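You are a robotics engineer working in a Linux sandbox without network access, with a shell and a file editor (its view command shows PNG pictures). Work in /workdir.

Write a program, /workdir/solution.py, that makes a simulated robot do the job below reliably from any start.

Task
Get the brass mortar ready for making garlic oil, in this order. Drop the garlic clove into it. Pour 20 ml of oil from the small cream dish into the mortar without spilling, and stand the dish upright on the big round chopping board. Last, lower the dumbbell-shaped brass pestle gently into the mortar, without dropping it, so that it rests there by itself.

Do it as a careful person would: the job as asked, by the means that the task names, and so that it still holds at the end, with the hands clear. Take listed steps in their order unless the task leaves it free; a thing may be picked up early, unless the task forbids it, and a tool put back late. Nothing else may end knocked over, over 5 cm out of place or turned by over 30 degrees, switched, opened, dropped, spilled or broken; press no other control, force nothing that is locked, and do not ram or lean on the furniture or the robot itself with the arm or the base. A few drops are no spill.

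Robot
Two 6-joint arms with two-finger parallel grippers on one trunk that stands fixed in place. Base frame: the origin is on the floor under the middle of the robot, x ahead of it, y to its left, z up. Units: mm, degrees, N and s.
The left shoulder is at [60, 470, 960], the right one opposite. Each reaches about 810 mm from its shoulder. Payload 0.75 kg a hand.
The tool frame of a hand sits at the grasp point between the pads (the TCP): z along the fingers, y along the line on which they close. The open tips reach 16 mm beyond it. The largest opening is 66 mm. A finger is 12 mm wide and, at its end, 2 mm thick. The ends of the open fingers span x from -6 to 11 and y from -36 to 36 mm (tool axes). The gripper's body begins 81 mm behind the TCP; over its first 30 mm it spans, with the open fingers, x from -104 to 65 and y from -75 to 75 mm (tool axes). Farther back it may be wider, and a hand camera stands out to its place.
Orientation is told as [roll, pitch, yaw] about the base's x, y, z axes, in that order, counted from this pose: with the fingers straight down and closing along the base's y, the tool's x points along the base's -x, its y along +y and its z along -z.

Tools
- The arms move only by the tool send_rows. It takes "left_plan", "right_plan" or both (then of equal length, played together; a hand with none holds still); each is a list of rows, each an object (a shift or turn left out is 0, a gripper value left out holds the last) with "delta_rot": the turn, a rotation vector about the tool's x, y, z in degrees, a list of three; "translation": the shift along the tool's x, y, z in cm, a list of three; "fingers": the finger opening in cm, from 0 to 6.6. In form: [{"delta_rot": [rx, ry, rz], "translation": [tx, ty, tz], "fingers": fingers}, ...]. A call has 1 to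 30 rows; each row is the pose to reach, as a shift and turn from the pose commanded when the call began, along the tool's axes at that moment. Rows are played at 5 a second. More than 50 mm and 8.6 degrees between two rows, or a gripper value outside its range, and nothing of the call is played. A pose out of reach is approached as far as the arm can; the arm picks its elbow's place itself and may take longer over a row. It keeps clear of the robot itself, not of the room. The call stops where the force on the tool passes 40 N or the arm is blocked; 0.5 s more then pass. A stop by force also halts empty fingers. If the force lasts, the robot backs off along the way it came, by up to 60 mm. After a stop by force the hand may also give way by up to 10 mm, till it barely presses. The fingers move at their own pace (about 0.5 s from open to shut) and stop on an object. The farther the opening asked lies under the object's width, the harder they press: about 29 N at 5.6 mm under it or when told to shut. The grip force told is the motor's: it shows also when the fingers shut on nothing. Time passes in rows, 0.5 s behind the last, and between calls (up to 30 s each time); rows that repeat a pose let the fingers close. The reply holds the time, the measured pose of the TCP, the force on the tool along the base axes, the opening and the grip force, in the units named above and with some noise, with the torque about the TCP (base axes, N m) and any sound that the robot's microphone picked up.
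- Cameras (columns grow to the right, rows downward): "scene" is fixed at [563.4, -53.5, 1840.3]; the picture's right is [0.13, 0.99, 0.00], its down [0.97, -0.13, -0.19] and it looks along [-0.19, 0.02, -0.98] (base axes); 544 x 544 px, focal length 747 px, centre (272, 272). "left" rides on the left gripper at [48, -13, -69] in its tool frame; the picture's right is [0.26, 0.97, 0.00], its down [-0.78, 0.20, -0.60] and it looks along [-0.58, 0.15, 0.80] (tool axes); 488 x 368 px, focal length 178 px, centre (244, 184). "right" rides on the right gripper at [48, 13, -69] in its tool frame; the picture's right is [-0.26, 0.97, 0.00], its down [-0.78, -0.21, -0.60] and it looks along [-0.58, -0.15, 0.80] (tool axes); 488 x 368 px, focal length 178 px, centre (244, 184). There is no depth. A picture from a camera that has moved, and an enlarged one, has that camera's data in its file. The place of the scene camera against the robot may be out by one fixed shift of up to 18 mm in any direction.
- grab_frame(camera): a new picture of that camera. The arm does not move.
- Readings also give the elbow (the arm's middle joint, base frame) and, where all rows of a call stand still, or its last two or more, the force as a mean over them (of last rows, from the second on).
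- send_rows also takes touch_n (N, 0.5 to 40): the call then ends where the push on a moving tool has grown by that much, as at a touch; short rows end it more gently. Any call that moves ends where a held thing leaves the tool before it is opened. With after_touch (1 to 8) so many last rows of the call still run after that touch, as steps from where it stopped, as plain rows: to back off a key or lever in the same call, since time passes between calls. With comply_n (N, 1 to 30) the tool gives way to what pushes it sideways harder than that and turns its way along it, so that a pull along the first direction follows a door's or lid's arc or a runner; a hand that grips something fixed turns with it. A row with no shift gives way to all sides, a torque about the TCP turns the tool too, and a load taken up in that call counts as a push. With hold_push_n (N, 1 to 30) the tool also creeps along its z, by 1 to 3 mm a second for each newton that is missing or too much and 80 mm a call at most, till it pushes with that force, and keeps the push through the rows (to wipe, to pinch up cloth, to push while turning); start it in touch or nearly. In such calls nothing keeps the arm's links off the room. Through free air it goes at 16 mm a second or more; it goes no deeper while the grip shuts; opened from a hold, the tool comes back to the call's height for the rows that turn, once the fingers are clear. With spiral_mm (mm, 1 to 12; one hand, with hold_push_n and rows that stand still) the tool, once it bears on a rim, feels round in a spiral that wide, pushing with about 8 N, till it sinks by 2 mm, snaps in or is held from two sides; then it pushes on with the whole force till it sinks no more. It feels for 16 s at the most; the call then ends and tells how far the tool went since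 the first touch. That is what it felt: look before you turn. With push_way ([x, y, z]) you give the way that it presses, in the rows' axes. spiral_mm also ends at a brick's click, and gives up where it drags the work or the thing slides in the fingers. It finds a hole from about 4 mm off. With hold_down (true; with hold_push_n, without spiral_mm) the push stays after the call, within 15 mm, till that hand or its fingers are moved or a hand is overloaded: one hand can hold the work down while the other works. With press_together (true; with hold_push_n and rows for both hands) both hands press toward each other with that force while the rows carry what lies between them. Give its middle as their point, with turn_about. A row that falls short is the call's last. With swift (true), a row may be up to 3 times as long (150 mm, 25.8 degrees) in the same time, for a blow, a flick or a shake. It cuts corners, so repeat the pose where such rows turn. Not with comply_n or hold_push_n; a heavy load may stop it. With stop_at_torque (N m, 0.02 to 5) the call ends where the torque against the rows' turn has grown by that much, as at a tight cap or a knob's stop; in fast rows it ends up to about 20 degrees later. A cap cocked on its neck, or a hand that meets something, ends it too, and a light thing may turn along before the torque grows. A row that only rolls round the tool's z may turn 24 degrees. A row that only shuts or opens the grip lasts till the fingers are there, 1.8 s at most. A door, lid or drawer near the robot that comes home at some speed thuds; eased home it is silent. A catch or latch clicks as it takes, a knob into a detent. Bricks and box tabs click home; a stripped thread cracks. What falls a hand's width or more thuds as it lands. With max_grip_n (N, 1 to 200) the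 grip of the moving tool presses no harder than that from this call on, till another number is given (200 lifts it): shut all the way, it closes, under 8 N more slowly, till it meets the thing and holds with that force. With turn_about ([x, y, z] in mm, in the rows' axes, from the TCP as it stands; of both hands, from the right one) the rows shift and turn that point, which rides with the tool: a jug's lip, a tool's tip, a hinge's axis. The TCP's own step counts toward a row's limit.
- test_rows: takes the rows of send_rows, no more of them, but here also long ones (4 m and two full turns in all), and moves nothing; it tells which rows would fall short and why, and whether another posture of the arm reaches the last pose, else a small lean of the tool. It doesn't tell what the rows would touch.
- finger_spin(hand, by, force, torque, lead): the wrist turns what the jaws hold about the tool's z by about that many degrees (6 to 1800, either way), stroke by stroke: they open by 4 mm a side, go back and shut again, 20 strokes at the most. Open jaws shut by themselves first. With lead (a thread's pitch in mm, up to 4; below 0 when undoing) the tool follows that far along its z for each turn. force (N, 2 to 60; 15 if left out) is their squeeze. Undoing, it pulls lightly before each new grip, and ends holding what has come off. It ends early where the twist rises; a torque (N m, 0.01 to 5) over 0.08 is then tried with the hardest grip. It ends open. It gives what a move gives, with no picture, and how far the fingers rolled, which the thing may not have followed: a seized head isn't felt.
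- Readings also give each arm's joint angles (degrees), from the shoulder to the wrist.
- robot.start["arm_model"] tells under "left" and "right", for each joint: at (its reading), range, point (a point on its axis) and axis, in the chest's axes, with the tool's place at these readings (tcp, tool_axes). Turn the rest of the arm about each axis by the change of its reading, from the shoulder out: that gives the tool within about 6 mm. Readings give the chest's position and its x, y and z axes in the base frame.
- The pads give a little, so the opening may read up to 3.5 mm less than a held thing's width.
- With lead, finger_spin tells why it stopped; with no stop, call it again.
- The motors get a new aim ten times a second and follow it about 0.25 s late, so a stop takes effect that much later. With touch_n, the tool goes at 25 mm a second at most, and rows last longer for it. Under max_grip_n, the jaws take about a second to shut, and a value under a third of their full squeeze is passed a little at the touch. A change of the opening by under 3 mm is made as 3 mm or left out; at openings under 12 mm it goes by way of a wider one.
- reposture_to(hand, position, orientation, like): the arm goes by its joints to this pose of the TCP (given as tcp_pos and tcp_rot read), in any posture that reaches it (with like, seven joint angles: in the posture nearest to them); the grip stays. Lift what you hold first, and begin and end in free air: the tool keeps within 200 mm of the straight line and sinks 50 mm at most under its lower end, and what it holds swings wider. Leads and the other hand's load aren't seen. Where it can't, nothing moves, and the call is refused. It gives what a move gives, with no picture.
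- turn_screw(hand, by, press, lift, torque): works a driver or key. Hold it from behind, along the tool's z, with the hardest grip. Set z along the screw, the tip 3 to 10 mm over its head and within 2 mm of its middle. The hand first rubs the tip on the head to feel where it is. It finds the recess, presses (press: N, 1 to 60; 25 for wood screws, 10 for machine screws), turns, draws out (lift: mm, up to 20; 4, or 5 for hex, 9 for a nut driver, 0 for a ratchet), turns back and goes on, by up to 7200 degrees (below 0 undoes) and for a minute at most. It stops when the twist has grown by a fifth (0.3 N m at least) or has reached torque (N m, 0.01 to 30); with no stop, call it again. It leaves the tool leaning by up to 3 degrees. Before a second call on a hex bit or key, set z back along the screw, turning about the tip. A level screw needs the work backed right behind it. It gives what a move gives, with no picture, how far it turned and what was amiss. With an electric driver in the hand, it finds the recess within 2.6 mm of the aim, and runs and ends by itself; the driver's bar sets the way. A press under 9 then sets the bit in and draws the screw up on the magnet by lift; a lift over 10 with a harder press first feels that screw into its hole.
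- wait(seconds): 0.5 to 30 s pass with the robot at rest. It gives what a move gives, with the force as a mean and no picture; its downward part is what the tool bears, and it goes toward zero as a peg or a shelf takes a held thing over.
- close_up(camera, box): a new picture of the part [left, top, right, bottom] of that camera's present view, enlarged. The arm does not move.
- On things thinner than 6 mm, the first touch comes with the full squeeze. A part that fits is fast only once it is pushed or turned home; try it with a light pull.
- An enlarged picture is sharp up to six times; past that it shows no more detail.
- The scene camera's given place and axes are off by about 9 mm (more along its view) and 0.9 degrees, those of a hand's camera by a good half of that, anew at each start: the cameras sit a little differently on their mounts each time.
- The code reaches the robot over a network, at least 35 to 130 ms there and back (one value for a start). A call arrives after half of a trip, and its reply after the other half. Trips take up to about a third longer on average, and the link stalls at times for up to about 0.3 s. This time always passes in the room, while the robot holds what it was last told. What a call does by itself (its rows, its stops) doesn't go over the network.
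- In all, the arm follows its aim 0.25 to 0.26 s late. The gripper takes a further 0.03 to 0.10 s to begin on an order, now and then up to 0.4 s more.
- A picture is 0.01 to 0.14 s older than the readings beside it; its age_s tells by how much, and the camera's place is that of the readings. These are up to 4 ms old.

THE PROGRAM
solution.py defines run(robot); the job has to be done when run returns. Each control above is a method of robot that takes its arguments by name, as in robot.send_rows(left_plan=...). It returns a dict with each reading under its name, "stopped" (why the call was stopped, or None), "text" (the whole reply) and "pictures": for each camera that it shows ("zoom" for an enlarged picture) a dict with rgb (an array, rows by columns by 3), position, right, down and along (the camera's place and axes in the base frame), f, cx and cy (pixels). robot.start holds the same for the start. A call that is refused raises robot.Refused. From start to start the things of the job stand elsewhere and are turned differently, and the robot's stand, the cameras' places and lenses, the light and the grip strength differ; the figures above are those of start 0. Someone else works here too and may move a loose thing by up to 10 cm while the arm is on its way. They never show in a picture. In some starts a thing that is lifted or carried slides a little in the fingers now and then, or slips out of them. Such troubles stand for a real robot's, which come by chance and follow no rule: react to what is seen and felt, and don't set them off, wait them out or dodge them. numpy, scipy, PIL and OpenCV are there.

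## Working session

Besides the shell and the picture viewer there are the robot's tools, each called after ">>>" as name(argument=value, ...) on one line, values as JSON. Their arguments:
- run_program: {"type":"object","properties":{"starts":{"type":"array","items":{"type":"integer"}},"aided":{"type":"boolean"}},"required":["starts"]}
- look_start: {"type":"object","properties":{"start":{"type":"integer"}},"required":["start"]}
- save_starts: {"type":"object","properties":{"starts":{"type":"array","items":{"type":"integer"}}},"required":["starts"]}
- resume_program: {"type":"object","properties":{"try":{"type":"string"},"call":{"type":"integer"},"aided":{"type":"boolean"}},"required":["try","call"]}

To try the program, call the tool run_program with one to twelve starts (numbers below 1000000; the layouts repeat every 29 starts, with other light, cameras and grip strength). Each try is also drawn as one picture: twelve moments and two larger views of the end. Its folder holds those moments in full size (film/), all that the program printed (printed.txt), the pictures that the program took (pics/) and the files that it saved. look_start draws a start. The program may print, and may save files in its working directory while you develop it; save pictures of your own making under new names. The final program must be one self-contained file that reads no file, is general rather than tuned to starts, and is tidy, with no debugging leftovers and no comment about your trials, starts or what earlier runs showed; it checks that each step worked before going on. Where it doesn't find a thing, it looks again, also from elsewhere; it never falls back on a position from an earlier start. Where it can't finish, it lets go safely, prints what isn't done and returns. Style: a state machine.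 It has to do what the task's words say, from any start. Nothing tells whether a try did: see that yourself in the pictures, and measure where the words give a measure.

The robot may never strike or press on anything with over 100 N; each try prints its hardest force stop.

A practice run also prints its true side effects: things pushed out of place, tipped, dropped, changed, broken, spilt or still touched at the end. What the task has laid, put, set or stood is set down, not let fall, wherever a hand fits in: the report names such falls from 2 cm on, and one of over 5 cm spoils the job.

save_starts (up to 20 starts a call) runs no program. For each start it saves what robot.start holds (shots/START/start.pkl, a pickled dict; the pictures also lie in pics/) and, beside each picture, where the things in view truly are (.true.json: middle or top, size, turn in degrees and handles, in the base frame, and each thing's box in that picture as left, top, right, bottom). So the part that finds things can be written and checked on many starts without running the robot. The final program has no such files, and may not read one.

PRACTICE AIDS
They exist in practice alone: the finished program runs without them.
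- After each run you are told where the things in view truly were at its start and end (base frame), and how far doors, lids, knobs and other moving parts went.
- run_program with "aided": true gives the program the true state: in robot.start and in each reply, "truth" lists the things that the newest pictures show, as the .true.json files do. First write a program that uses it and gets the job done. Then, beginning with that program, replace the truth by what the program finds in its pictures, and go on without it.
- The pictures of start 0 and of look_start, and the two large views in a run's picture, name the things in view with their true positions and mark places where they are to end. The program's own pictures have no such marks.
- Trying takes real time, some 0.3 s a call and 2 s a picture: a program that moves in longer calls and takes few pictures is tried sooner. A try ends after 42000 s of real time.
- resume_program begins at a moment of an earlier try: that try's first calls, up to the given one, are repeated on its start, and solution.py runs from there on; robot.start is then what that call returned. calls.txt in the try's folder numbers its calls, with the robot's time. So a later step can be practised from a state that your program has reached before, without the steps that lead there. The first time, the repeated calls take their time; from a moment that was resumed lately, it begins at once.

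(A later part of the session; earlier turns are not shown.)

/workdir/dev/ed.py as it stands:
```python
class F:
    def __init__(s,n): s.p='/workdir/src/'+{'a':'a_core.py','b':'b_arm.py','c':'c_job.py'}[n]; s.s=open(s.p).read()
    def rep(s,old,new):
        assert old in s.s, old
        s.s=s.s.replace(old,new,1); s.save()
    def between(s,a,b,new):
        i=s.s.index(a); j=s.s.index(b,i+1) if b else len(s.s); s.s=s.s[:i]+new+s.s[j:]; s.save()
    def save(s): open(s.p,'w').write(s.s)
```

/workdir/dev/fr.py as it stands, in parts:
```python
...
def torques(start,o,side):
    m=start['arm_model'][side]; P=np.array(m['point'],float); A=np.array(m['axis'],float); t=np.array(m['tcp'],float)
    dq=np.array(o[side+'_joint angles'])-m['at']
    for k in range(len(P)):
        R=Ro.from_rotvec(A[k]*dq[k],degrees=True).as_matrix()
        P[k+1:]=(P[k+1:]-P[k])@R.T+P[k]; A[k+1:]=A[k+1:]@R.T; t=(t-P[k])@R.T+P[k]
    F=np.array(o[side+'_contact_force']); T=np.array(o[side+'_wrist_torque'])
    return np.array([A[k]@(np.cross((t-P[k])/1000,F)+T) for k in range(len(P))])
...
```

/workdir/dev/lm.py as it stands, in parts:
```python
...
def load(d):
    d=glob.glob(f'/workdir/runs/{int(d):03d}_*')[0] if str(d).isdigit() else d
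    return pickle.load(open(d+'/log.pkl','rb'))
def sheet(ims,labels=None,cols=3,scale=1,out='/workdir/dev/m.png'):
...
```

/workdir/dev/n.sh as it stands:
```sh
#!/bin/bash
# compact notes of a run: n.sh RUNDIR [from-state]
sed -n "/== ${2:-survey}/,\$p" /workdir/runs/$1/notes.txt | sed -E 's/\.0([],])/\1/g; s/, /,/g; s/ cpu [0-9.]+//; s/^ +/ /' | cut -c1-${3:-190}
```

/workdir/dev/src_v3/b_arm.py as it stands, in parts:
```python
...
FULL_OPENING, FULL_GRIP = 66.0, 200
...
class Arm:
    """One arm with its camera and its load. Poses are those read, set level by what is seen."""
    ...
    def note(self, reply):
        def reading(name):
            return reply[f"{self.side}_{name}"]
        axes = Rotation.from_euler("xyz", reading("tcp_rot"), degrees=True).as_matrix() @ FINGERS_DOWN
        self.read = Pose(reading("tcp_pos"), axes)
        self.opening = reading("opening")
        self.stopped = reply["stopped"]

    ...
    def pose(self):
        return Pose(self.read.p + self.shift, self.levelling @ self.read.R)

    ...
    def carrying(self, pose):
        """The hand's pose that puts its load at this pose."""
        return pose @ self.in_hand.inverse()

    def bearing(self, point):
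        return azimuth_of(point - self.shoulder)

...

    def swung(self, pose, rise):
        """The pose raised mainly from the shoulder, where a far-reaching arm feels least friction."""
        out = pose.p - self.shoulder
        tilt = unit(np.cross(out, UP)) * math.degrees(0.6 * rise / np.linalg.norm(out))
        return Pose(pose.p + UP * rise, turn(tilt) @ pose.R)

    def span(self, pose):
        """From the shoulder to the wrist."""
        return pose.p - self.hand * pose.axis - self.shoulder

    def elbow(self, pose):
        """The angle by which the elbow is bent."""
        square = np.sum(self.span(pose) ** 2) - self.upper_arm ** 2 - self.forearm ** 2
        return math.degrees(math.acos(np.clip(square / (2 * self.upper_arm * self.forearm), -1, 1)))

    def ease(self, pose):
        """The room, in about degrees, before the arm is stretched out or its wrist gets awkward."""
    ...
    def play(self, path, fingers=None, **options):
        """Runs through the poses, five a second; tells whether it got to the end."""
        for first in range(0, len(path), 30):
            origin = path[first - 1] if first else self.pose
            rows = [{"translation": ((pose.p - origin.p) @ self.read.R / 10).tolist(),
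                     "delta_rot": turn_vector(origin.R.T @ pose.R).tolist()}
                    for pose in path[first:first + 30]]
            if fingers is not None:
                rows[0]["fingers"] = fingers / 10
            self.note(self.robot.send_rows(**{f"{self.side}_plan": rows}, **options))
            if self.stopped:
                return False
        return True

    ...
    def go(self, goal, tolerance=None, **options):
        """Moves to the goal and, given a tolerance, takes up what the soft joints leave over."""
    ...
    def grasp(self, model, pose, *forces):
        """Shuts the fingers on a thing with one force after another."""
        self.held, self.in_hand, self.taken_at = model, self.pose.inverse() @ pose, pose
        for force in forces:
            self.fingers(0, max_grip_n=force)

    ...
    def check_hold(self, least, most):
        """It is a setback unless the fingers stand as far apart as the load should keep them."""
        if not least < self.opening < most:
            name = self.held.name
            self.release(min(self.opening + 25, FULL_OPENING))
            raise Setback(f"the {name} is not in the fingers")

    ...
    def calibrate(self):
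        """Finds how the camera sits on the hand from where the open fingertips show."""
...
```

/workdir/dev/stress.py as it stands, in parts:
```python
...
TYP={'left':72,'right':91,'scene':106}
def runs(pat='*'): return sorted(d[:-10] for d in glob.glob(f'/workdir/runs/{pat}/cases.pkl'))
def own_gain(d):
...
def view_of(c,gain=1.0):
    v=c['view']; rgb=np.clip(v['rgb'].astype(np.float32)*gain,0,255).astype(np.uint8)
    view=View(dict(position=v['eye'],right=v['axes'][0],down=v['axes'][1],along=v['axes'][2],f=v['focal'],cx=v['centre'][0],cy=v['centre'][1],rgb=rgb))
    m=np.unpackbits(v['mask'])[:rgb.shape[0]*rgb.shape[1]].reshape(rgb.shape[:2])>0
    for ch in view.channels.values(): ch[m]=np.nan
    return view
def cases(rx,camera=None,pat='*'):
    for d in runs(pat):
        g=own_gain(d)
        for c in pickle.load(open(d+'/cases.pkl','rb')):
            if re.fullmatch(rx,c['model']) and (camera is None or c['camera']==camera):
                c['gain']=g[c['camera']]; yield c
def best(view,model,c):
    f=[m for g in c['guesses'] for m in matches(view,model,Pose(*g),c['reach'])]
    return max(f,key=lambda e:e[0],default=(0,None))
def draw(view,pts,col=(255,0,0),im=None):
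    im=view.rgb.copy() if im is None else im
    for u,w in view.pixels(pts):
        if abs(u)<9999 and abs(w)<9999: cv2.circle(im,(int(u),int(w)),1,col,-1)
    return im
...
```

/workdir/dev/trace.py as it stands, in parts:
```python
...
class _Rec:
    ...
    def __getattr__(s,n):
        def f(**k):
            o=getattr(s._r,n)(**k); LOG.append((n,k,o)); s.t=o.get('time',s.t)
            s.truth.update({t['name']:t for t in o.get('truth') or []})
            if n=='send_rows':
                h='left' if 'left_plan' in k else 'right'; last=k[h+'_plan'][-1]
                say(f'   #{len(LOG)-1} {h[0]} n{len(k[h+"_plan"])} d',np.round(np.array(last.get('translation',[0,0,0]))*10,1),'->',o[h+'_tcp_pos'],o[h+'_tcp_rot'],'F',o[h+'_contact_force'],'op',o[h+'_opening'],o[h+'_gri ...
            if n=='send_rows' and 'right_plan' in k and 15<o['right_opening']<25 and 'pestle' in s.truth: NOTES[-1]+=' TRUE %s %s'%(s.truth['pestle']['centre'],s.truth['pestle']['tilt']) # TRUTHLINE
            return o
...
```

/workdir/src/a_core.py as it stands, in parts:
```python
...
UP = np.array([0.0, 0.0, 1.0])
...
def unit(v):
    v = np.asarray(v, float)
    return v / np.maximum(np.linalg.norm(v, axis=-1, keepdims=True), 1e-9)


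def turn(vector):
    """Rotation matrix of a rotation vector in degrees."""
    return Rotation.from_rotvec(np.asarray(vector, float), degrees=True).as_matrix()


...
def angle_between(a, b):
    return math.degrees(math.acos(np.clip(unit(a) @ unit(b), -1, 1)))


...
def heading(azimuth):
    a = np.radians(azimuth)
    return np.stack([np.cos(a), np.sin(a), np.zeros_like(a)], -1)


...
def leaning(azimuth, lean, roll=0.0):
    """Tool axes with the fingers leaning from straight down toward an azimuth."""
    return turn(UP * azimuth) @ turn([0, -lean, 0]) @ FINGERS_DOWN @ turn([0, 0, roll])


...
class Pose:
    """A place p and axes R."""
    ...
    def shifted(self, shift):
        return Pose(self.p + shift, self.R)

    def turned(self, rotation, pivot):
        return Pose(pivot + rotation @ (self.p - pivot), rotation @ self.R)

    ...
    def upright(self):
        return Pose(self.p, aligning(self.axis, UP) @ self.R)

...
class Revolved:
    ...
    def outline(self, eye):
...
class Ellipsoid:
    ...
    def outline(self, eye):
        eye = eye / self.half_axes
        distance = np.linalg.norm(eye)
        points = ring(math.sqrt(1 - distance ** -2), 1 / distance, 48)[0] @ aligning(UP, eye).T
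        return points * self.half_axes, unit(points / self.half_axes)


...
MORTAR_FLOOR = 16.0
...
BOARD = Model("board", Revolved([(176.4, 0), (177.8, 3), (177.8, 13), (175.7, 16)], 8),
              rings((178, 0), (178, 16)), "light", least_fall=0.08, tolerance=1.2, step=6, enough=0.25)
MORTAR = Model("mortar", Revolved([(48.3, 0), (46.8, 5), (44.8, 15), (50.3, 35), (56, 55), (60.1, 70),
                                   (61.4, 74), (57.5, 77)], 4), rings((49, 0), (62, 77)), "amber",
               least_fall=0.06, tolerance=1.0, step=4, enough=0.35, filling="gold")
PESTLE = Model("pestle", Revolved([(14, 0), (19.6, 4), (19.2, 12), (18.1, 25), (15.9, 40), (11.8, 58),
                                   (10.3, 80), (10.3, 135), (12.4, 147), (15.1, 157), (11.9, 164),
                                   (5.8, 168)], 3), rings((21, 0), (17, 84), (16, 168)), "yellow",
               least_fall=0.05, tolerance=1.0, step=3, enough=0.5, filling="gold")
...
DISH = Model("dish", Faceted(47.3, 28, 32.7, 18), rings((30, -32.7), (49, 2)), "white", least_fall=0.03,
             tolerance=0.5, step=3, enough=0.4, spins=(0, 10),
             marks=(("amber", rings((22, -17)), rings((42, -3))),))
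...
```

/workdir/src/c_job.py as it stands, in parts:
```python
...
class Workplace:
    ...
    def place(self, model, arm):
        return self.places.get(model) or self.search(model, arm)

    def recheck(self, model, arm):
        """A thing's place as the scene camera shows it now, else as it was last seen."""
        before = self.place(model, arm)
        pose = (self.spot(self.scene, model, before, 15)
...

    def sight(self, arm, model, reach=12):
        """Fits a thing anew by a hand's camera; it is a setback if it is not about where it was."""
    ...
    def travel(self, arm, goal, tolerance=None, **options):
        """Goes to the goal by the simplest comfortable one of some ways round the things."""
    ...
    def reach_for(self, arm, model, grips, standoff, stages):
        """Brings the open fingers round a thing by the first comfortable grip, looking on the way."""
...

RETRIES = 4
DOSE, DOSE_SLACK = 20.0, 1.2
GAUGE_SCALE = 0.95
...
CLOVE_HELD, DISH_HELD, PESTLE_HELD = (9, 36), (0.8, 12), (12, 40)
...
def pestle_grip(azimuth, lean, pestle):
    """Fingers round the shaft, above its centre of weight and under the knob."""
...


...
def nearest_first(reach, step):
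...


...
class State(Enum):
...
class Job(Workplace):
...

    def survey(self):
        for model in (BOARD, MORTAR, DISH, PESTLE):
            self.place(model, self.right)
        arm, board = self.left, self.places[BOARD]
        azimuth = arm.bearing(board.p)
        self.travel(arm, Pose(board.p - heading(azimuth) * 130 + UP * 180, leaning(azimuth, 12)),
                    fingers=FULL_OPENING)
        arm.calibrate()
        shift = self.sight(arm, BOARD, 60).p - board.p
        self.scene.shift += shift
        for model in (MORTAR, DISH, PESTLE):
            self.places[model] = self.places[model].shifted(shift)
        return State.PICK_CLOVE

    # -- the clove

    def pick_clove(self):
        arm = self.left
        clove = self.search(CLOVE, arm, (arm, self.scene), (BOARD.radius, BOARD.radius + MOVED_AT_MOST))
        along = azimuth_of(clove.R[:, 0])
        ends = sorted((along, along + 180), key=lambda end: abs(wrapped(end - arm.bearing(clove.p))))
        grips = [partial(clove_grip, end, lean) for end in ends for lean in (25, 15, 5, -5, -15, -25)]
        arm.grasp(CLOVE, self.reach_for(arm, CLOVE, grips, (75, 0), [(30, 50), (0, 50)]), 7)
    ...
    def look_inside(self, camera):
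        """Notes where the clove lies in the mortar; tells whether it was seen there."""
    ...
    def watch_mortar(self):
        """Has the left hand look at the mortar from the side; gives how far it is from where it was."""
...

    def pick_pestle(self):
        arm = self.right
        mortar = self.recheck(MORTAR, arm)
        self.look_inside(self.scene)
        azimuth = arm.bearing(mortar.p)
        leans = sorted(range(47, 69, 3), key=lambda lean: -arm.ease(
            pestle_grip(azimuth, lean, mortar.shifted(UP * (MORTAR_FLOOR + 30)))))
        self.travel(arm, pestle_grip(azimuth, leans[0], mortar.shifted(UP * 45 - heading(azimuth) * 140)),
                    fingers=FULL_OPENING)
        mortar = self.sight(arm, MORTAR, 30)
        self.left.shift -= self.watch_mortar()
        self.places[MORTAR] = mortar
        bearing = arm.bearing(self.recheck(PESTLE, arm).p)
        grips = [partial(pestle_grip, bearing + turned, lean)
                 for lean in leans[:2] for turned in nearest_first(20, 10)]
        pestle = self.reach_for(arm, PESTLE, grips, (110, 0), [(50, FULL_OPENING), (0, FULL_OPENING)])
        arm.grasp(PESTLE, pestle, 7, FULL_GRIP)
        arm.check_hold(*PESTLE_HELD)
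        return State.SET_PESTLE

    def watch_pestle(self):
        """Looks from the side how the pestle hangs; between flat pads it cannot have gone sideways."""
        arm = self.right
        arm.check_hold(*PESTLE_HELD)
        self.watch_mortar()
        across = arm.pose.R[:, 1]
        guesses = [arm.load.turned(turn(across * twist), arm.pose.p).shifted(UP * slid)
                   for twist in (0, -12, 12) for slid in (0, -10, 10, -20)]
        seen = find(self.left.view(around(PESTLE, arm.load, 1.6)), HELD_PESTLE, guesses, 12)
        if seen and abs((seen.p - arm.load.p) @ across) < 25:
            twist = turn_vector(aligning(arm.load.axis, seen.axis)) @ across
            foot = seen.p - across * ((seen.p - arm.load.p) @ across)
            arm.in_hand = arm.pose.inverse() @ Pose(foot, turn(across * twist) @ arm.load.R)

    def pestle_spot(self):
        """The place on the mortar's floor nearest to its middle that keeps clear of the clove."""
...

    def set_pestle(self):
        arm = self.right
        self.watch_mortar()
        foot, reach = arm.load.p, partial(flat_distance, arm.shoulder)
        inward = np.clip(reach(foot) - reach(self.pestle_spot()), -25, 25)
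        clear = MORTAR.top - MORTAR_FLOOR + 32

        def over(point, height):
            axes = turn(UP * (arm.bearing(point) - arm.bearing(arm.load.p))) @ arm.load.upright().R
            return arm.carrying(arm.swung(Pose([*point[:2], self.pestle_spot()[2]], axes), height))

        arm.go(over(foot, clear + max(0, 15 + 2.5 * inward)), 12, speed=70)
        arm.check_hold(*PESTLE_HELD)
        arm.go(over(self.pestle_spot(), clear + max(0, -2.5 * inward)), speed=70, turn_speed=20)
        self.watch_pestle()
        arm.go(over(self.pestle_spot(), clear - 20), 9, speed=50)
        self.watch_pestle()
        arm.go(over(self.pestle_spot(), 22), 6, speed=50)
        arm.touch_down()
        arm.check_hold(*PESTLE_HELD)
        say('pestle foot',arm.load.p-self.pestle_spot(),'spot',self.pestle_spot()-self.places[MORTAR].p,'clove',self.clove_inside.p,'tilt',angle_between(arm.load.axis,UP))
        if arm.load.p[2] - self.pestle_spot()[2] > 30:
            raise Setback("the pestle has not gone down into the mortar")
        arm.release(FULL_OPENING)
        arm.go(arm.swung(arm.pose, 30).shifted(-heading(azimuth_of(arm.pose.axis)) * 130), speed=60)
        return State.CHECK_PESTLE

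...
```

```bash
cd /workdir; ./dev/n.sh 017_start6 set_pestle 215 | grep -v '^ ? .* mortar' | head -60
```

```text
== set_pestle
 #167 r n14 d [-94.3,-2.1,-78.8] -> [663.7,-110.9,980.2] [-1.4,-51,12.3] F [6,4,1.7] op 21.3 21.4 q [36,47,46,-30,43,38] stopped in row 13 (right hand): the force on the tool passed its limit at 40 N (the readings a
!! the right arm met too much force or was blocked
== set_pestle
 #170 r n18 d [-66.2,-6.9,-73.7] -> [660.7,-113.2,967.6] [-2.3,-50.1,12.8] F [-8.8,-5.6,-3.6] op 21.3 21.1 q [36,47,48,-31,42,40] stopped in row 9 (right hand): the force on the tool passed its limit at 40 N (the re
!! the right arm met too much force or was blocked
== set_pestle
 #173 r n30 d [-70.2,-9.1,-80.6] -> [658.7,-116.7,959.9] [-2.9,-49.7,13] F [0.7,1.4,0.9] op 21.3 21.1 q [36,46,50,-32,42,41] stopped in row 14 (right hand): the force on the tool passed its limit at 40 N (the readin
!! the right arm met too much force or was blocked
== set_pestle
 #176 r n30 d [-61.1,-8.8,-70.5] -> [653.5,-120.7,960.2] [-2.9,-49.5,12.5] F [3.1,3.3,2.8] op 21.3 21.2 q [36,45,53,-33,41,42] stopped in row 19 (right hand): the force on the tool passed its limit at 40 N (the read
!! the right arm met too much force or was blocked
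== set_pestle
 #179 r n30 d [-60.5,-8.8,-70.9] -> [642.5,-127.7,1019.6] [-0.1,-54.1,9.9] F [27,20.9,-1.5] op 21.3 21.3 q [37,37,58,-35,40,45]  t 249.9 TRUE [633,-120,995] 6
 #180 r n13 d [-18.5,-1.7,-18.5] -> [638.9,-130.1,1045.6] [1.4,-56.3,8.2] F [22,16.2,-4.8] op 21.3 21.6 q [37,35,59,-36,40,46]  t 253.1 TRUE [630,-122,1021] 8
 #181 r n17 d [-25.7,-0.4,-20.5] -> [633.8,-130.9,1073.9] [3.1,-58.2,7.7] F [9,6.9,-9.9] op 21.3 21.4 q [37,32,59,-35,39,45]  t 257.1 TRUE [627,-122,1050] 10
 #182 r n30 d [-7.1,67.9,-32.3] -> [597.2,-72.1,1106.7] [5.3,-60.1,11.4] F [-3.3,-4.7,-12.7] op 21.3 21.4 q [43,32,54,-34,42,43]  t 263.9 TRUE [589,-63,1083] 12
 #183 r n30 d [-15.3,102.8,-37.3] -> [538.5,15.7,1169] [9.7,-64.1,16.3] F [-18.8,-28,-17.7] op 21.3 22.0 q [52,37,35,-30,49,36]  t 270.6 TRUE [530,25,1147] 16
 #184 r n12 d [-3,14.3,-2.7] -> [532.2,27.6,1173.4] [9.8,-64.5,17.1] F [-18.6,-28.1,-18.7] op 21.3 21.8 q [53,39,30,-29,52,35]  t 273.6 TRUE [523,37,1151] 17
 ? #187 pestle reach 12 merit [0.14] [552.5,45,1062.6] moved [6.1,3,-7] tilt 12.7
 #188 r n30 d [50.5,-2.1,33.4] -> [537.7,35.3,1119.1] [8,-61.7,19.4] F [-1.3,0.9,1.4] op 21.3 20.7 q [52,39,39,-30,46,38]  t 281.1 TRUE [528,45,1097] 13
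 #189 r n28 d [43.9,-1.6,32.4] -> [544.2,40.8,1061.8] [5.8,-58,21.4] F [-2.9,-2.7,-1.3] op 21.3 21.2 q [52,42,43,-30,43,40]  t 287.4 TRUE [533,50,1039] 9
 ? #192 pestle reach 12 merit [0.4] [551.1,56,946.1] moved [3.8,8.7,-0.3] tilt 9.35
 #193 r n27 d [39.8,-3.1,33.7] -> [551.5,43.3,1011.2] [3.3,-51.2,24] F [-9,-10.2,-1.9] op 21.3 21.7 q [51,49,36,-24,48,34]  t 294.4 TRUE [538,51,988] 3
 #194 r n18 d [0,0,0] -> [553.9,44.3,990.4] [3.3,-52.9,24.2] F [18.5,22.8,10.5] op 21.3 21.8 q [51,48,43,-28,42,38]  t 298.6 TRUE [539,52,967] 2
 #195 r n9 d [0,0,0] -> [553.7,44.5,990.3] [3.3,-53,24.2] F [3.1,3.3,2.3] op 21.3 21.6 q [51,48,43,-28,42,38]  t 301.0 TRUE [539,53,967] 2
pestle foot [6.59,2.14,2.16] spot [-9.19,7.71,16] clove [6.24,-2.17,24.09] tilt 3.11
 #196 r n2 d [0,0,0] -> [551.4,43.2,987.1] [3.8,-51.9,23.4] F [-2.6,-4.2,0.9] op 66.0 0.0 q [51,48,43,-27,43,38]  t 302.4
 #197 r n30 d [16.5,0.1,-35.2] -> [519,26.9,971.7] [2.4,-50.4,24.3] F [17,23.3,0.3] op 66.0 0.1 q [53,40,60,-33,37,46]  t 309.1
 #198 r n30 d [30.4,-0.4,-60.9] -> [459.4,-3.7,990.5] [2.8,-51.2,24.1] F [11.8,18.4,-0.9] op 66.0 0.0 q [56,26,81,-43,33,59]  t 315.7
 #199 r n24 d [11.5,-0.1,-23.8] -> [436.7,-15.2,996.8] [3.2,-51.6,23.6] F [10.4,14.2,-1.8] op 66.0 0.1 q [58,22,87,-47,33,64]  t 321.1
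== check_pestle
 ? #204 pestle reach 21 merit [0.72] [549.4,50.2,965.4] moved [-8.1,12.3,-0.2] tilt 1.37
 #205 r n30 d [38.1,-159.9,-203.9] -> [342.1,-243.6,1092.8] [2.9,-26.2,25.7] F [9.6,9.2,4.5] op 66.0 0.0 q [41,-16,105,-4,65,15]  t 328.8
 #206 r n18 d [57.1,-72.2,-78.8] -> [298.4,-351.4,1130.5] [3.3,-13.3,26.2] F [2.2,2.4,-7.6] op 66.0 0.1 q [24,-25,102,4,90,-3]  t 333.0
 #207 l n11 d [35.4,59.7,-277.7] -> [288.3,349.3,1144.4] [0,-19.6,-27.2] F [1.6,0.4,-9.5] op 66.0 0.1 q [28,-30,104,0,86,1]  t 336.0
```

```bash
cd /workdir/dev; cat > bd1.py <<'E'
from stress import *
CS=[c for c in cases('BOARD','left') if c['kind']=='find']
pickle.dump(CS,open('/tmp/board_cases.pkl','wb'))
ims=[];lab=[]
for c in CS:
    v=view_of(c); m,p=best(v,BOARD,c); r=Pose(*c['result'])
    ims.append(draw(v,v.outline(BOARD.shape,p)[0])); lab.append('%s m%.2f tilt%.1f was%.1f'%(c['run'][9:],m,angle_between(p.axis,UP),angle_between(r.axis,UP)))
sheet(ims,lab,5,0.65)
E
python3 bd1.py
```

```text
(no output)
```

View /workdir/dev/m.png

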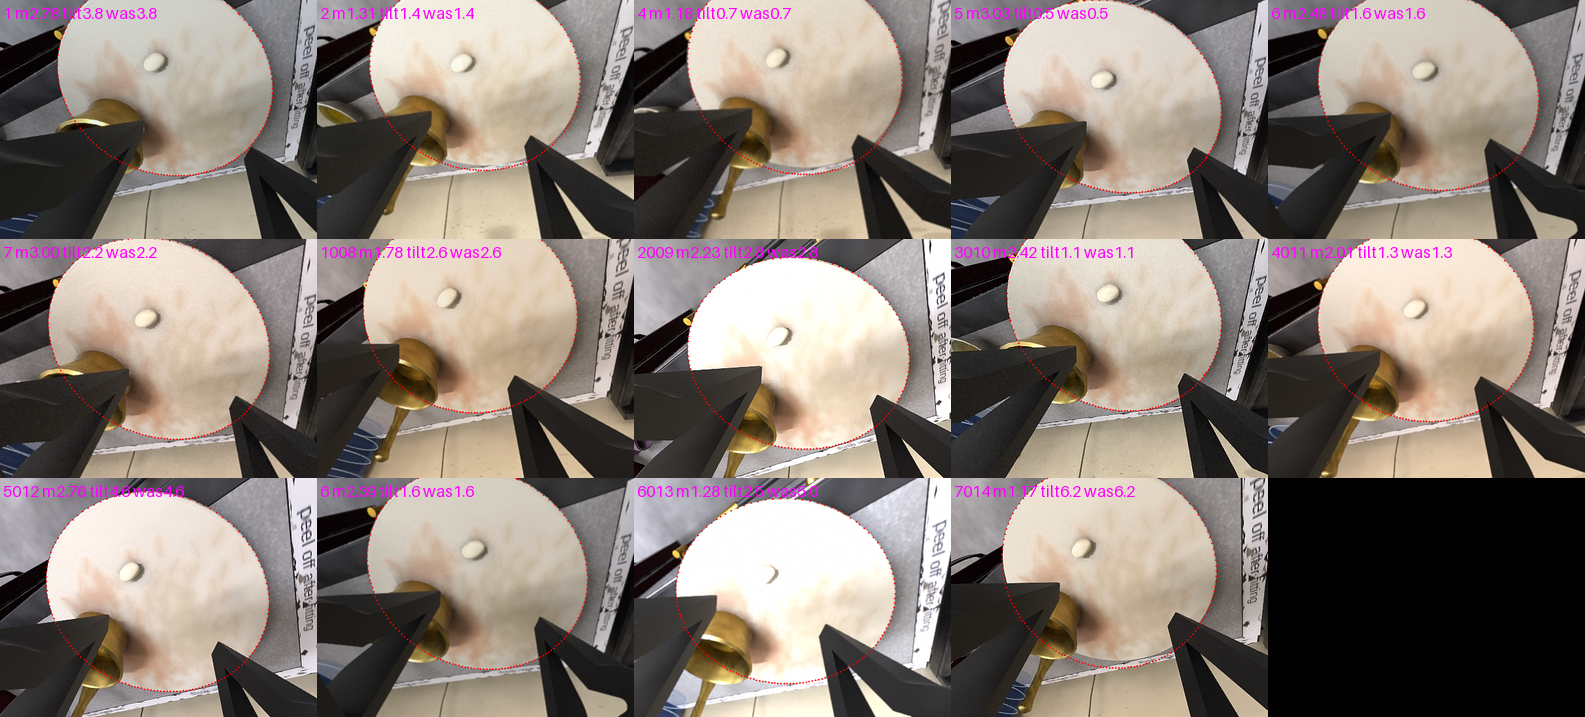

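```bash
cd /workdir; ./dev/n.sh 017_start6 pick_pestle 200 | head -32; cat dev/fr.py; grep -n "#167 " runs/017_start6/notes.txt | cut -c200-900
```

```text
== pick_pestle
 ? #143 mortar reach 12 merit [0.98] [541.9,38.1,873.9] moved [-12.6,0.1,15.6] tilt 1.11
 ? #144 mortar reach 15 merit [0.96] [541.9,38.3,874.4] moved [0,0.2,2.8] tilt 1.05
 ? #144 clove reach 33 merit [1] [548.1,36.1,898.5] moved [6,-2.6,-0.4] tilt 0.84
 #145 r n13 d [-224.9,190.8,167.4] -> [442.2,-68.5,1036.9] [-0.8,-54.4,46.9] F [-9.5,-12.1,-1.3] op 65.7 0.1 q [47,9,99,-2,18,2]  t 209.1
 ? #146 mortar reach 30 merit [0.82] [557.6,44.2,852.7] moved [15.8,6.1,-18.9] tilt 1.32
 ? #147 mortar reach 12 merit [0.82] [555.1,41.9,854.6] moved [-2.5,-2.2,1.9] tilt 1.45
 #148 l n11 d [-138.3,-118.5,212.5] -> [424.2,155.6,990.9] [1.5,-48.6,-42.3] F [-9.8,8.4,-0.7] op 66.0 0.0 q [41,1,116,-2,14,1]  t 212.4
 ? #149 mortar reach 40 merit [0.53] [549,38,870.3] moved [-8.3,0.1,16.8] tilt 0.8
 ? #150 mortar reach 12 merit [0.57] [544,41.7,872.5] moved [-4.9,3.7,2.2] tilt 0.08
 ? #151 pestle reach 12 merit [0.88] [649.7,-103.8,867.7] moved [-0.1,0.3,12.1] tilt 1.16
 #152 r n4 d [-47.6,-60.6,-9.9] -> [497,-93.4,1082] [-0.4,-55,29.9] F [-12,-12.9,-5.5] op 65.7 0.0 q [45,12,86,-26,30,32]  t 214.5
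 #153 r n4 d [22.9,-55.2,61.1] -> [556.9,-122.8,1029] [-1.5,-54.5,13.3] F [-13.4,-12.7,-2.4] op 65.7 0.1 q [43,22,81,-46,36,59]  t 216.0
 cal right [-2.76,2.57,-4.66] 0.68
 ? #155 pestle reach 30 merit [0.99] [677.7,-113.8,849] moved [28,-10.1,-6.6] tilt 1.33
 ? #156 pestle reach 12 merit [0.98] [678,-113.6,849.9] moved [0.3,0.2,0.9] tilt 2.97
 #157 r n9 d [-4,-17.8,79.9] -> [627.7,-128.1,986] [-0.9,-57.2,12.1] F [-15.7,-10.9,0.1] op 65.7 0.0 q [38,34,71,-49,30,60]  t 219.0
 ? #158 pestle reach 12 merit [0.93] [664.5,-112.5,845] moved [-5.1,5.2,0.7] tilt 1.63
 #159 r n9 d [-2.9,8,48.2] -> [667.7,-110.5,963.7] [0.4,-56.5,11.5] F [-20.1,-16.1,-1.4] op 65.7 0.1 q [36,46,55,-40,32,50]  t 221.7
 ? #160 pestle reach 12 merit [0.93] [662,-107.7,843.5] moved [-6.5,4.3,-2.7] tilt 1.95
 #161 r n2 d [4.8,2.7,0.6] -> [666.4,-109.6,959.2] [0.6,-54.5,11.3] F [-20.9,-16.9,-0.6] op 65.7 0.1 q [36,46,53,-36,34,46]  t 222.9
 ? #162 pestle reach 12 merit [0.97] [662.9,-108.4,843.7] moved [-3.2,-0.3,0.4] tilt 1.1
 #163 r n2 d [0,0,0] -> [666.7,-108,959.7] [0.3,-54.3,11.8] F [-6.9,-4.8,2.4] op 21.6 6.5 q [36,47,52,-36,35,45]  t 227.3 TRUE [655,-100,934] 0
 #164 r n2 d [0,0,0] -> [667,-108.5,959.8] [0.7,-54.4,11.1] F [-1.7,-3.3,2.7] op 21.3 21.3 q [36,47,52,-36,35,46]  t 228.3 TRUE [655,-101,934] 0
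== set_pestle
 ? #165 mortar reach 40 merit [0.57] [561.7,34.9,851.1] moved [4.4,-2.9,-2.4] tilt 0.18
 ? #166 mortar reach 12 merit [0.6] [557.1,38.2,853.5] moved [-4.6,3.3,2.4] tilt 0.19
 #167 r n14 d [-94.3,-2.1,-78.8] -> [663.7,-110.9,980.2] [-1.4,-51,12.3] F [6,4,1.7] op 21.3 21.4 q [36,47,46,-30,43,38] stopped in row 13 (right hand): the force on the tool passed its limit at 40 N 
!! the right arm met too much force or was blocked
== set_pestle
 ? #168 mortar reach 40 merit [0.57] [562,34.7,851.5] moved [4.5,-3.4,-2.4] tilt 0.37
 ? #169 mortar reach 12 merit [0.55] [557.4,38.2,854] moved [-4.6,3.5,2.4] tilt 0.08
import sys,glob,numpy as np
from lm import load
from scipy.spatial.transform import Rotation as Ro
def torques(start,o,side):
    m=start['arm_model'][side]; P=np.array(m['point'],float); A=np.array(m['axis'],float); t=np.array(m['tcp'],float)
    dq=np.array(o[side+'_joint angles'])-m['at']
    for k in range(len(P)):
        R=Ro.from_rotvec(A[k]*dq[k],degrees=True).as_matrix()
        P[k+1:]=(P[k+1:]-P[k])@R.T+P[k]; A[k+1:]=A[k+1:]@R.T; t=(t-P[k])@R.T+P[k]
    F=np.array(o[side+'_contact_force']); T=np.array(o[side+'_wrist_torque'])
    return np.array([A[k]@(np.cross((t-P[k])/1000,F)+T) for k in range(len(P))])
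if __name__=='__main__':
  for d in sys.argv[1:]:
    try: L=load(d)
    except Exception as e: continue
    for side in ('left','right'):
        T=[torques(L[0][2],o,side) for n,k,o in L if n=='send_rows' and side+'_plan' in k]
        F=[np.linalg.norm(o[side+'_contact_force']) for n,k,o in L if n=='send_rows' and side+'_plan' in k]
        if len(T)>8:
            T=np.array(T)[:,[0,1,3,4]]; print(d[-10:],side[0],len(T),'hi',np.percentile(T,93,0).round(1),'lo',np.percentile(T,7,0).round(1),'maxF',round(max(F)))
 passed its limit at 40 N (the readings are from after the stop); the commanded pose is now the measured one t 231.8 TRUE [652.0, -105.0, 955.0] 1
```

```bash
cd /workdir/dev; cat > st1.py <<'E'
from stress import *
from lm import load
from fr import torques
L=load('/workdir/runs/'+sys.argv[1])
class R: start=L[0][2]
arm=Arm(R,'right')
print(arm.upper_arm,arm.forearm,arm.hand,arm.shoulder)
def sh(p):
    s=arm.span(p); return math.degrees(math.asin(s[2]/np.linalg.norm(s)))+arm.elbow(p)/2
prev=None
for i,(n,k,o) in enumerate(L):
    if n=='send_rows' and 'right_plan' in k:
        if i>=int(sys.argv[2]) and i<=int(sys.argv[3]):
            arm.note(prev); p0=arm.read; P=[p0]+[p0@Pose(np.array(r['translation'])*10,turn(r['delta_rot'])) for r in k['right_plan']]
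            P=[P[j] for j in np.linspace(0,len(P)-1,5).astype(int)]; arm.note(o)
            print(i,'el',*['%.0f'%arm.elbow(p) for p in P],'-> %.0f'%arm.elbow(arm.read),'| sh',*['%.0f'%sh(p) for p in P],'-> %.0f'%sh(arm.read),'| tau',torques(L[0][2],o,'right')[[1,3]].round(1),'F %.0f'%np.linalg.norm(o['right_contact_force']),(o['stopped'] or '')[:18])
        prev=o
if len(sys.argv)>4: print(L[int(sys.argv[4])][2]['text'])
E
python3 st1.py 017_start6 152 199 167; python3 - <<'E'
import sys; sys.path.insert(0,'/workdir/dev')
from lm import load
m=load('/workdir/runs/017_start6')[0][2]['arm_model']['right']; print(m['range'])
E
```

```text
305.84559830084197 299.99654998016223 199.8115362034935 [  60.1 -470.2  960. ]
152 el 88 86 82 77 75 -> 75 | sh 70 70 69 68 67 -> 67 | tau [0.8 5.1] F 18 
153 el 75 75 74 71 70 -> 70 | sh 67 66 62 59 57 -> 57 | tau [-0.   4.3] F 19 
157 el 70 69 66 63 60 -> 60 | sh 57 55 52 48 45 -> 45 | tau [-0.4  3.7] F 19 
159 el 60 58 54 48 44 -> 44 | sh 45 43 40 37 34 -> 34 | tau [0.7 4.6] F 26 
161 el 44 44 43 43 42 -> 42 | sh 34 34 33 33 33 -> 33 | tau [0.2 4.4] F 27 
163 el 42 42 42 42 42 -> 41 | sh 33 33 33 33 33 -> 32 | tau [-1.5  0.5] F 9 
164 el 41 41 41 41 41 -> 41 | sh 32 32 32 32 32 -> 32 | tau [-2.  -0.7] F 5 
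167 el 41 41 38 35 32 -> 35 | sh 32 34 37 38 39 -> 32 | tau [-0.7 -1.5] F 7 stopped in row 13 
170 el 35 36 38 39 39 -> 37 | sh 32 34 38 41 42 -> 32 | tau [2.2 3. ] F 11 stopped in row 9 (
173 el 37 38 40 41 42 -> 39 | sh 32 34 38 41 43 -> 33 | tau [-0.4 -0.4] F 2 stopped in row 14 
176 el 39 40 42 43 44 -> 42 | sh 33 34 37 40 43 -> 34 | tau [-1.7 -1.8] F 5 stopped in row 19 
179 el 42 43 44 46 46 -> 47 | sh 34 35 38 41 45 -> 42 | tau [ 3.4 -3.9] F 34 
180 el 47 47 47 47 47 -> 47 | sh 42 43 44 44 44 -> 44 | tau [ 5.5 -1.4] F 28 
181 el 47 47 47 47 47 -> 48 | sh 44 45 46 46 47 -> 47 | tau [7.8 3.2] F 15 
182 el 48 47 46 45 42 -> 43 | sh 47 47 47 47 46 -> 47 | tau [7.6 6.2] F 14 
183 el 43 40 35 30 24 -> 24 | sh 47 46 44 42 40 -> 42 | tau [4.8 7.6] F 38 
184 el 24 22 20 19 19 -> 19 | sh 42 41 40 40 40 -> 39 | tau [5.4 7.5] F 39 
188 el 19 20 23 26 28 -> 28 | sh 39 40 40 40 39 -> 39 | tau [-0.8 -0.4] F 2 
189 el 28 30 31 32 32 -> 31 | sh 39 39 38 37 37 -> 36 | tau [0.7 1.1] F 4 
193 el 31 31 29 26 24 -> 25 | sh 36 36 33 31 29 -> 30 | tau [1.  2.6] F 14 
194 el 25 25 25 25 25 -> 31 | sh 30 30 30 30 30 -> 31 | tau [-6.3 -8.1] F 31 
195 el 31 31 31 31 31 -> 32 | sh 31 31 31 31 31 -> 31 | tau [-1.9 -2. ] F 5 
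196 el 32 32 32 32 32 -> 32 | sh 31 31 31 31 31 -> 31 | tau [-0.9  0.1] F 5 
197 el 32 33 38 43 49 -> 49 | sh 31 32 34 37 41 -> 39 | tau [ 0.2 -5.3] F 29 
198 el 49 54 60 65 69 -> 70 | sh 39 42 46 49 53 -> 53 | tau [ 1.4 -4.1] F 22 
199 el 70 72 74 75 76 -> 76 | sh 53 55 56 57 58 -> 58 | tau [ 1.5 -3.3] F 18 
time: 231.8
left_tcp_pos: [426.2, 153.0, 993.3]
left_tcp_rot: [1.5, -49.1, -42.4]
left_contact_force: [-1.3, 2.1, -1.3]
left_wrist_torque: [-0.33, -0.23, 0.01]
left_opening: 66.0
left_gripper_force: 0.2
left_joint angles: [41.1, 1.1, 0.0, 115.6, -2.2, 14.2, 1.3]
left_elbow: [108.9, 426.9, 1259.1]
right_tcp_pos: [663.7, -110.9, 980.2]
right_tcp_rot: [-1.4, -51.0, 12.3]
right_contact_force: [6.0, 4.0, 1.7]
right_wrist_torque: [-0.1, 0.3, -0.12]
right_opening: 21.3
right_gripper_force: 21.4
right_joint angles: [36.3, 46.9, 0.0, 46.0, -29.6, 43.0, 38.3]
right_elbow: [270.0, -315.8, 1121.0]
right joints allow a turn about the tool's z of: [130.0, -210.0]
chest position: [0.2, -0.2, 960.0]
chest axes: [[1.0, 0.0, -0.0001], [0.0, 1.0, 0.0], [0.0001, 0.0, 1.0]]
stops so far: 1, the hardest at 40 N
stopped in row 13 (right hand): the force on the tool passed its limit at 40 N (the readings are from after the stop); the commanded pose is now the measured one
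[[-175.0, 175.0], [-104.0, 70.0], [0.0, 0.0], [2.0, 178.0], [-175.0, 175.0], [-105.0, 126.0], [-175.0, 175.0]]
```

```bash
cd /workdir/dev; cat > pt1.py <<'E'
from stress import *
from lm import load
class R: start=load('/workdir/runs/017_start6')[0][2]
arm=Arm(R,'right')
for m in ((445,-105),(495,-55),(545,-55),(545,-5),(545,45)):
    mortar=Pose([*m,866+16]); pestle=Pose([m[0]+110,m[1]-145,850])
    rows=[]
    for lean in range(44,69,3):
        for t in nearest_first(30,10):
            g=[pestle_grip(arm.bearing(e.p)+t,lean,e) for e in (pestle,mortar)]
            g.append(g[0]@Pose([0,0,-110]))
            rows.append((round(min(arm.ease(p) for p in g),1),lean,int(t),[round(arm.ease(p)) for p in g],[round(arm.elbow(p)) for p in g]))
    print(m)
    for r in sorted(rows,key=lambda r:-min(12,r[0]))[:5]: print('   ',*r)
E
python3 pt1.py
```

```text
(445, -105)
    12.4 44 -10 [12, 17, 23] [89, 88, 97]
    12.4 44 10 [12, 17, 23] [89, 88, 97]
    19.1 44 -20 [19, 23, 31] [87, 86, 93]
    19.1 44 20 [19, 23, 31] [87, 86, 93]
    27.6 44 -30 [28, 31, 40] [83, 83, 88]
(495, -55)
    16.2 44 0 [16, 21, 23] [71, 70, 83]
    18.4 44 -10 [18, 23, 26] [70, 69, 81]
    18.4 44 10 [18, 23, 26] [70, 69, 81]
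    24.4 44 -20 [24, 28, 32] [68, 66, 78]
    24.4 44 20 [24, 28, 32] [68, 66, 78]
(545, -55)
    19.3 44 0 [19, 21, 26] [56, 57, 71]
    18.4 44 -10 [18, 20, 29] [54, 56, 69]
    18.4 44 10 [18, 20, 29] [54, 56, 69]
    15.9 44 -20 [16, 17, 27] [51, 53, 65]
    15.9 44 20 [16, 17, 27] [51, 53, 65]
(545, -5)
    13.3 47 0 [15, 13, 22] [50, 48, 69]
    12.4 47 -10 [14, 12, 25] [49, 47, 68]
    12.4 47 10 [14, 12, 25] [49, 47, 68]
    15.3 50 0 [15, 16, 16] [54, 52, 74]
    15.4 50 -10 [17, 15, 20] [53, 51, 72]
(545, 45)
    13.5 65 -20 [14, 14, 18] [54, 48, 79]
    13.5 65 20 [14, 14, 18] [54, 48, 79]
    11.4 62 -20 [16, 11, 18] [51, 45, 76]
    11.4 62 20 [16, 11, 18] [51, 45, 76]
    10.3 68 -20 [13, 15, 10] [56, 51, 82]
```

```bash
cd /workdir/dev; python3 - <<'E'
from ed import F
b=F('b'); c=F('c')
b.between('    def swung(self','    def span(','''    def swung(self, pose, rise):
        """The pose raised from the shoulder alone, where a far-reaching arm feels least friction."""
        out = pose.p - self.shoulder
        return pose.turned(turn(unit(np.cross(out, UP)) * math.degrees(rise / np.linalg.norm(out))), self.shoulder)

''')
c.between('    def survey(self)','    # -- the clove','''    def survey(self):
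        for model in (BOARD, MORTAR, DISH, PESTLE):
            self.place(model, self.right)
        arm, mortar = self.left, self.places[MORTAR]
        azimuth = arm.bearing(mortar.p)
        self.travel(arm, Pose(mortar.p - heading(azimuth) * 190 + UP * 165, leaning(azimuth, 15)),
                    fingers=FULL_OPENING)
        arm.calibrate()
        mortar = self.recheck(MORTAR, arm)
        shift = self.sight(arm, MORTAR, 60).p - mortar.p
        self.scene.shift += shift
        for model in (BOARD, DISH, PESTLE):
            self.places[model] = self.places[model].shifted(shift)
        return State.PICK_CLOVE

''')
c.between('    def pick_pestle(self)','    def watch_pestle(','''    def pick_pestle(self):
        arm = self.right
        mortar = self.recheck(MORTAR, arm)
        self.look_inside(self.scene)
        azimuth = arm.bearing(mortar.p)
        short = mortar.shifted(UP * 45 - heading(azimuth) * 140)
        self.travel(arm, max((pestle_grip(azimuth, lean, short) for lean in (55, 50, 45, 40)),
                             key=partial(self.comfort, arm)), fingers=FULL_OPENING)
        mortar = self.sight(arm, MORTAR, 30)
        self.left.shift -= self.watch_mortar()
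        self.places[MORTAR] = mortar
        pestle = self.recheck(PESTLE, arm)

        def ease(way):
            return min(18, *(arm.ease(pestle_grip(arm.bearing(end.p) + way[0], way[1], end))
                             for end in (pestle, mortar.shifted(UP * MORTAR_FLOOR))))

        ways = sorted(itertools.product((0, -10, -20, 10, -30, 20), range(47, 69, 3)), key=ease, reverse=True)
        grips = [partial(pestle_grip, arm.bearing(pestle.p) + turned, lean) for turned, lean in ways[:12]]
        pestle = self.reach_for(arm, PESTLE, grips, (110, 0), [(50, FULL_OPENING), (0, FULL_OPENING)])
        arm.grasp(PESTLE, pestle, 7, FULL_GRIP)
        arm.check_hold(*PESTLE_HELD)
        return State.SET_PESTLE

''')
c.between('''        foot, reach = arm.load.p''','''        self.watch_pestle()
        arm.go(over(self.pestle_spot(), clear - 20)''','''        clear = MORTAR.top - MORTAR_FLOOR + 32

        def over(height):
            spot = self.pestle_spot()
            axes = turn(UP * (arm.bearing(spot) - arm.bearing(arm.load.p))) @ arm.load.upright().R
            return arm.carrying(arm.swung(Pose(spot, axes), height))

        arm.go(arm.swung(arm.pose, self.pestle_spot()[2] + clear + 12 - arm.load.p[2]), 12, speed=70)
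        arm.check_hold(*PESTLE_HELD)
        arm.go(over(clear), speed=70, turn_speed=20)
''')
c.rep("arm.go(over(self.pestle_spot(), clear - 20), 9, speed=50)","arm.go(over(clear - 20), 9, speed=50)")
c.rep("arm.go(over(self.pestle_spot(), 22), 6, speed=50)","arm.go(over(22), 6, speed=50)")
c.rep("RETRIES = 4","RETRIES = 5")
c.rep("DOSE, DOSE_SLACK = 20.0, 1.2","DOSE, DOSE_SLACK = 20.0, 1.7")
E
sed -n '/def set_pestle/,/return State.CHECK_PESTLE/p' ../src/c_job.py; cd ..; ./build.sh dev/trace.py
```

```text
    def set_pestle(self):
        arm = self.right
        self.watch_mortar()
        clear = MORTAR.top - MORTAR_FLOOR + 32

        def over(height):
            spot = self.pestle_spot()
            axes = turn(UP * (arm.bearing(spot) - arm.bearing(arm.load.p))) @ arm.load.upright().R
            return arm.carrying(arm.swung(Pose(spot, axes), height))

        arm.go(arm.swung(arm.pose, self.pestle_spot()[2] + clear + 12 - arm.load.p[2]), 12, speed=70)
        arm.check_hold(*PESTLE_HELD)
        arm.go(over(clear), speed=70, turn_speed=20)
        self.watch_pestle()
        arm.go(over(clear - 20), 9, speed=50)
        self.watch_pestle()
        arm.go(over(22), 6, speed=50)
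        arm.touch_down()
        arm.check_hold(*PESTLE_HELD)
        say('pestle foot',arm.load.p-self.pestle_spot(),'spot',self.pestle_spot()-self.places[MORTAR].p,'clove',self.clove_inside.p,'tilt',angle_between(arm.load.axis,UP))
        if arm.load.p[2] - self.pestle_spot()[2] > 30:
            raise Setback("the pestle has not gone down into the mortar")
        arm.release(FULL_OPENING)
        arm.go(arm.swung(arm.pose, 30).shifted(-heading(azimuth_of(arm.pose.axis)) * 130), speed=60)
        return State.CHECK_PESTLE
```

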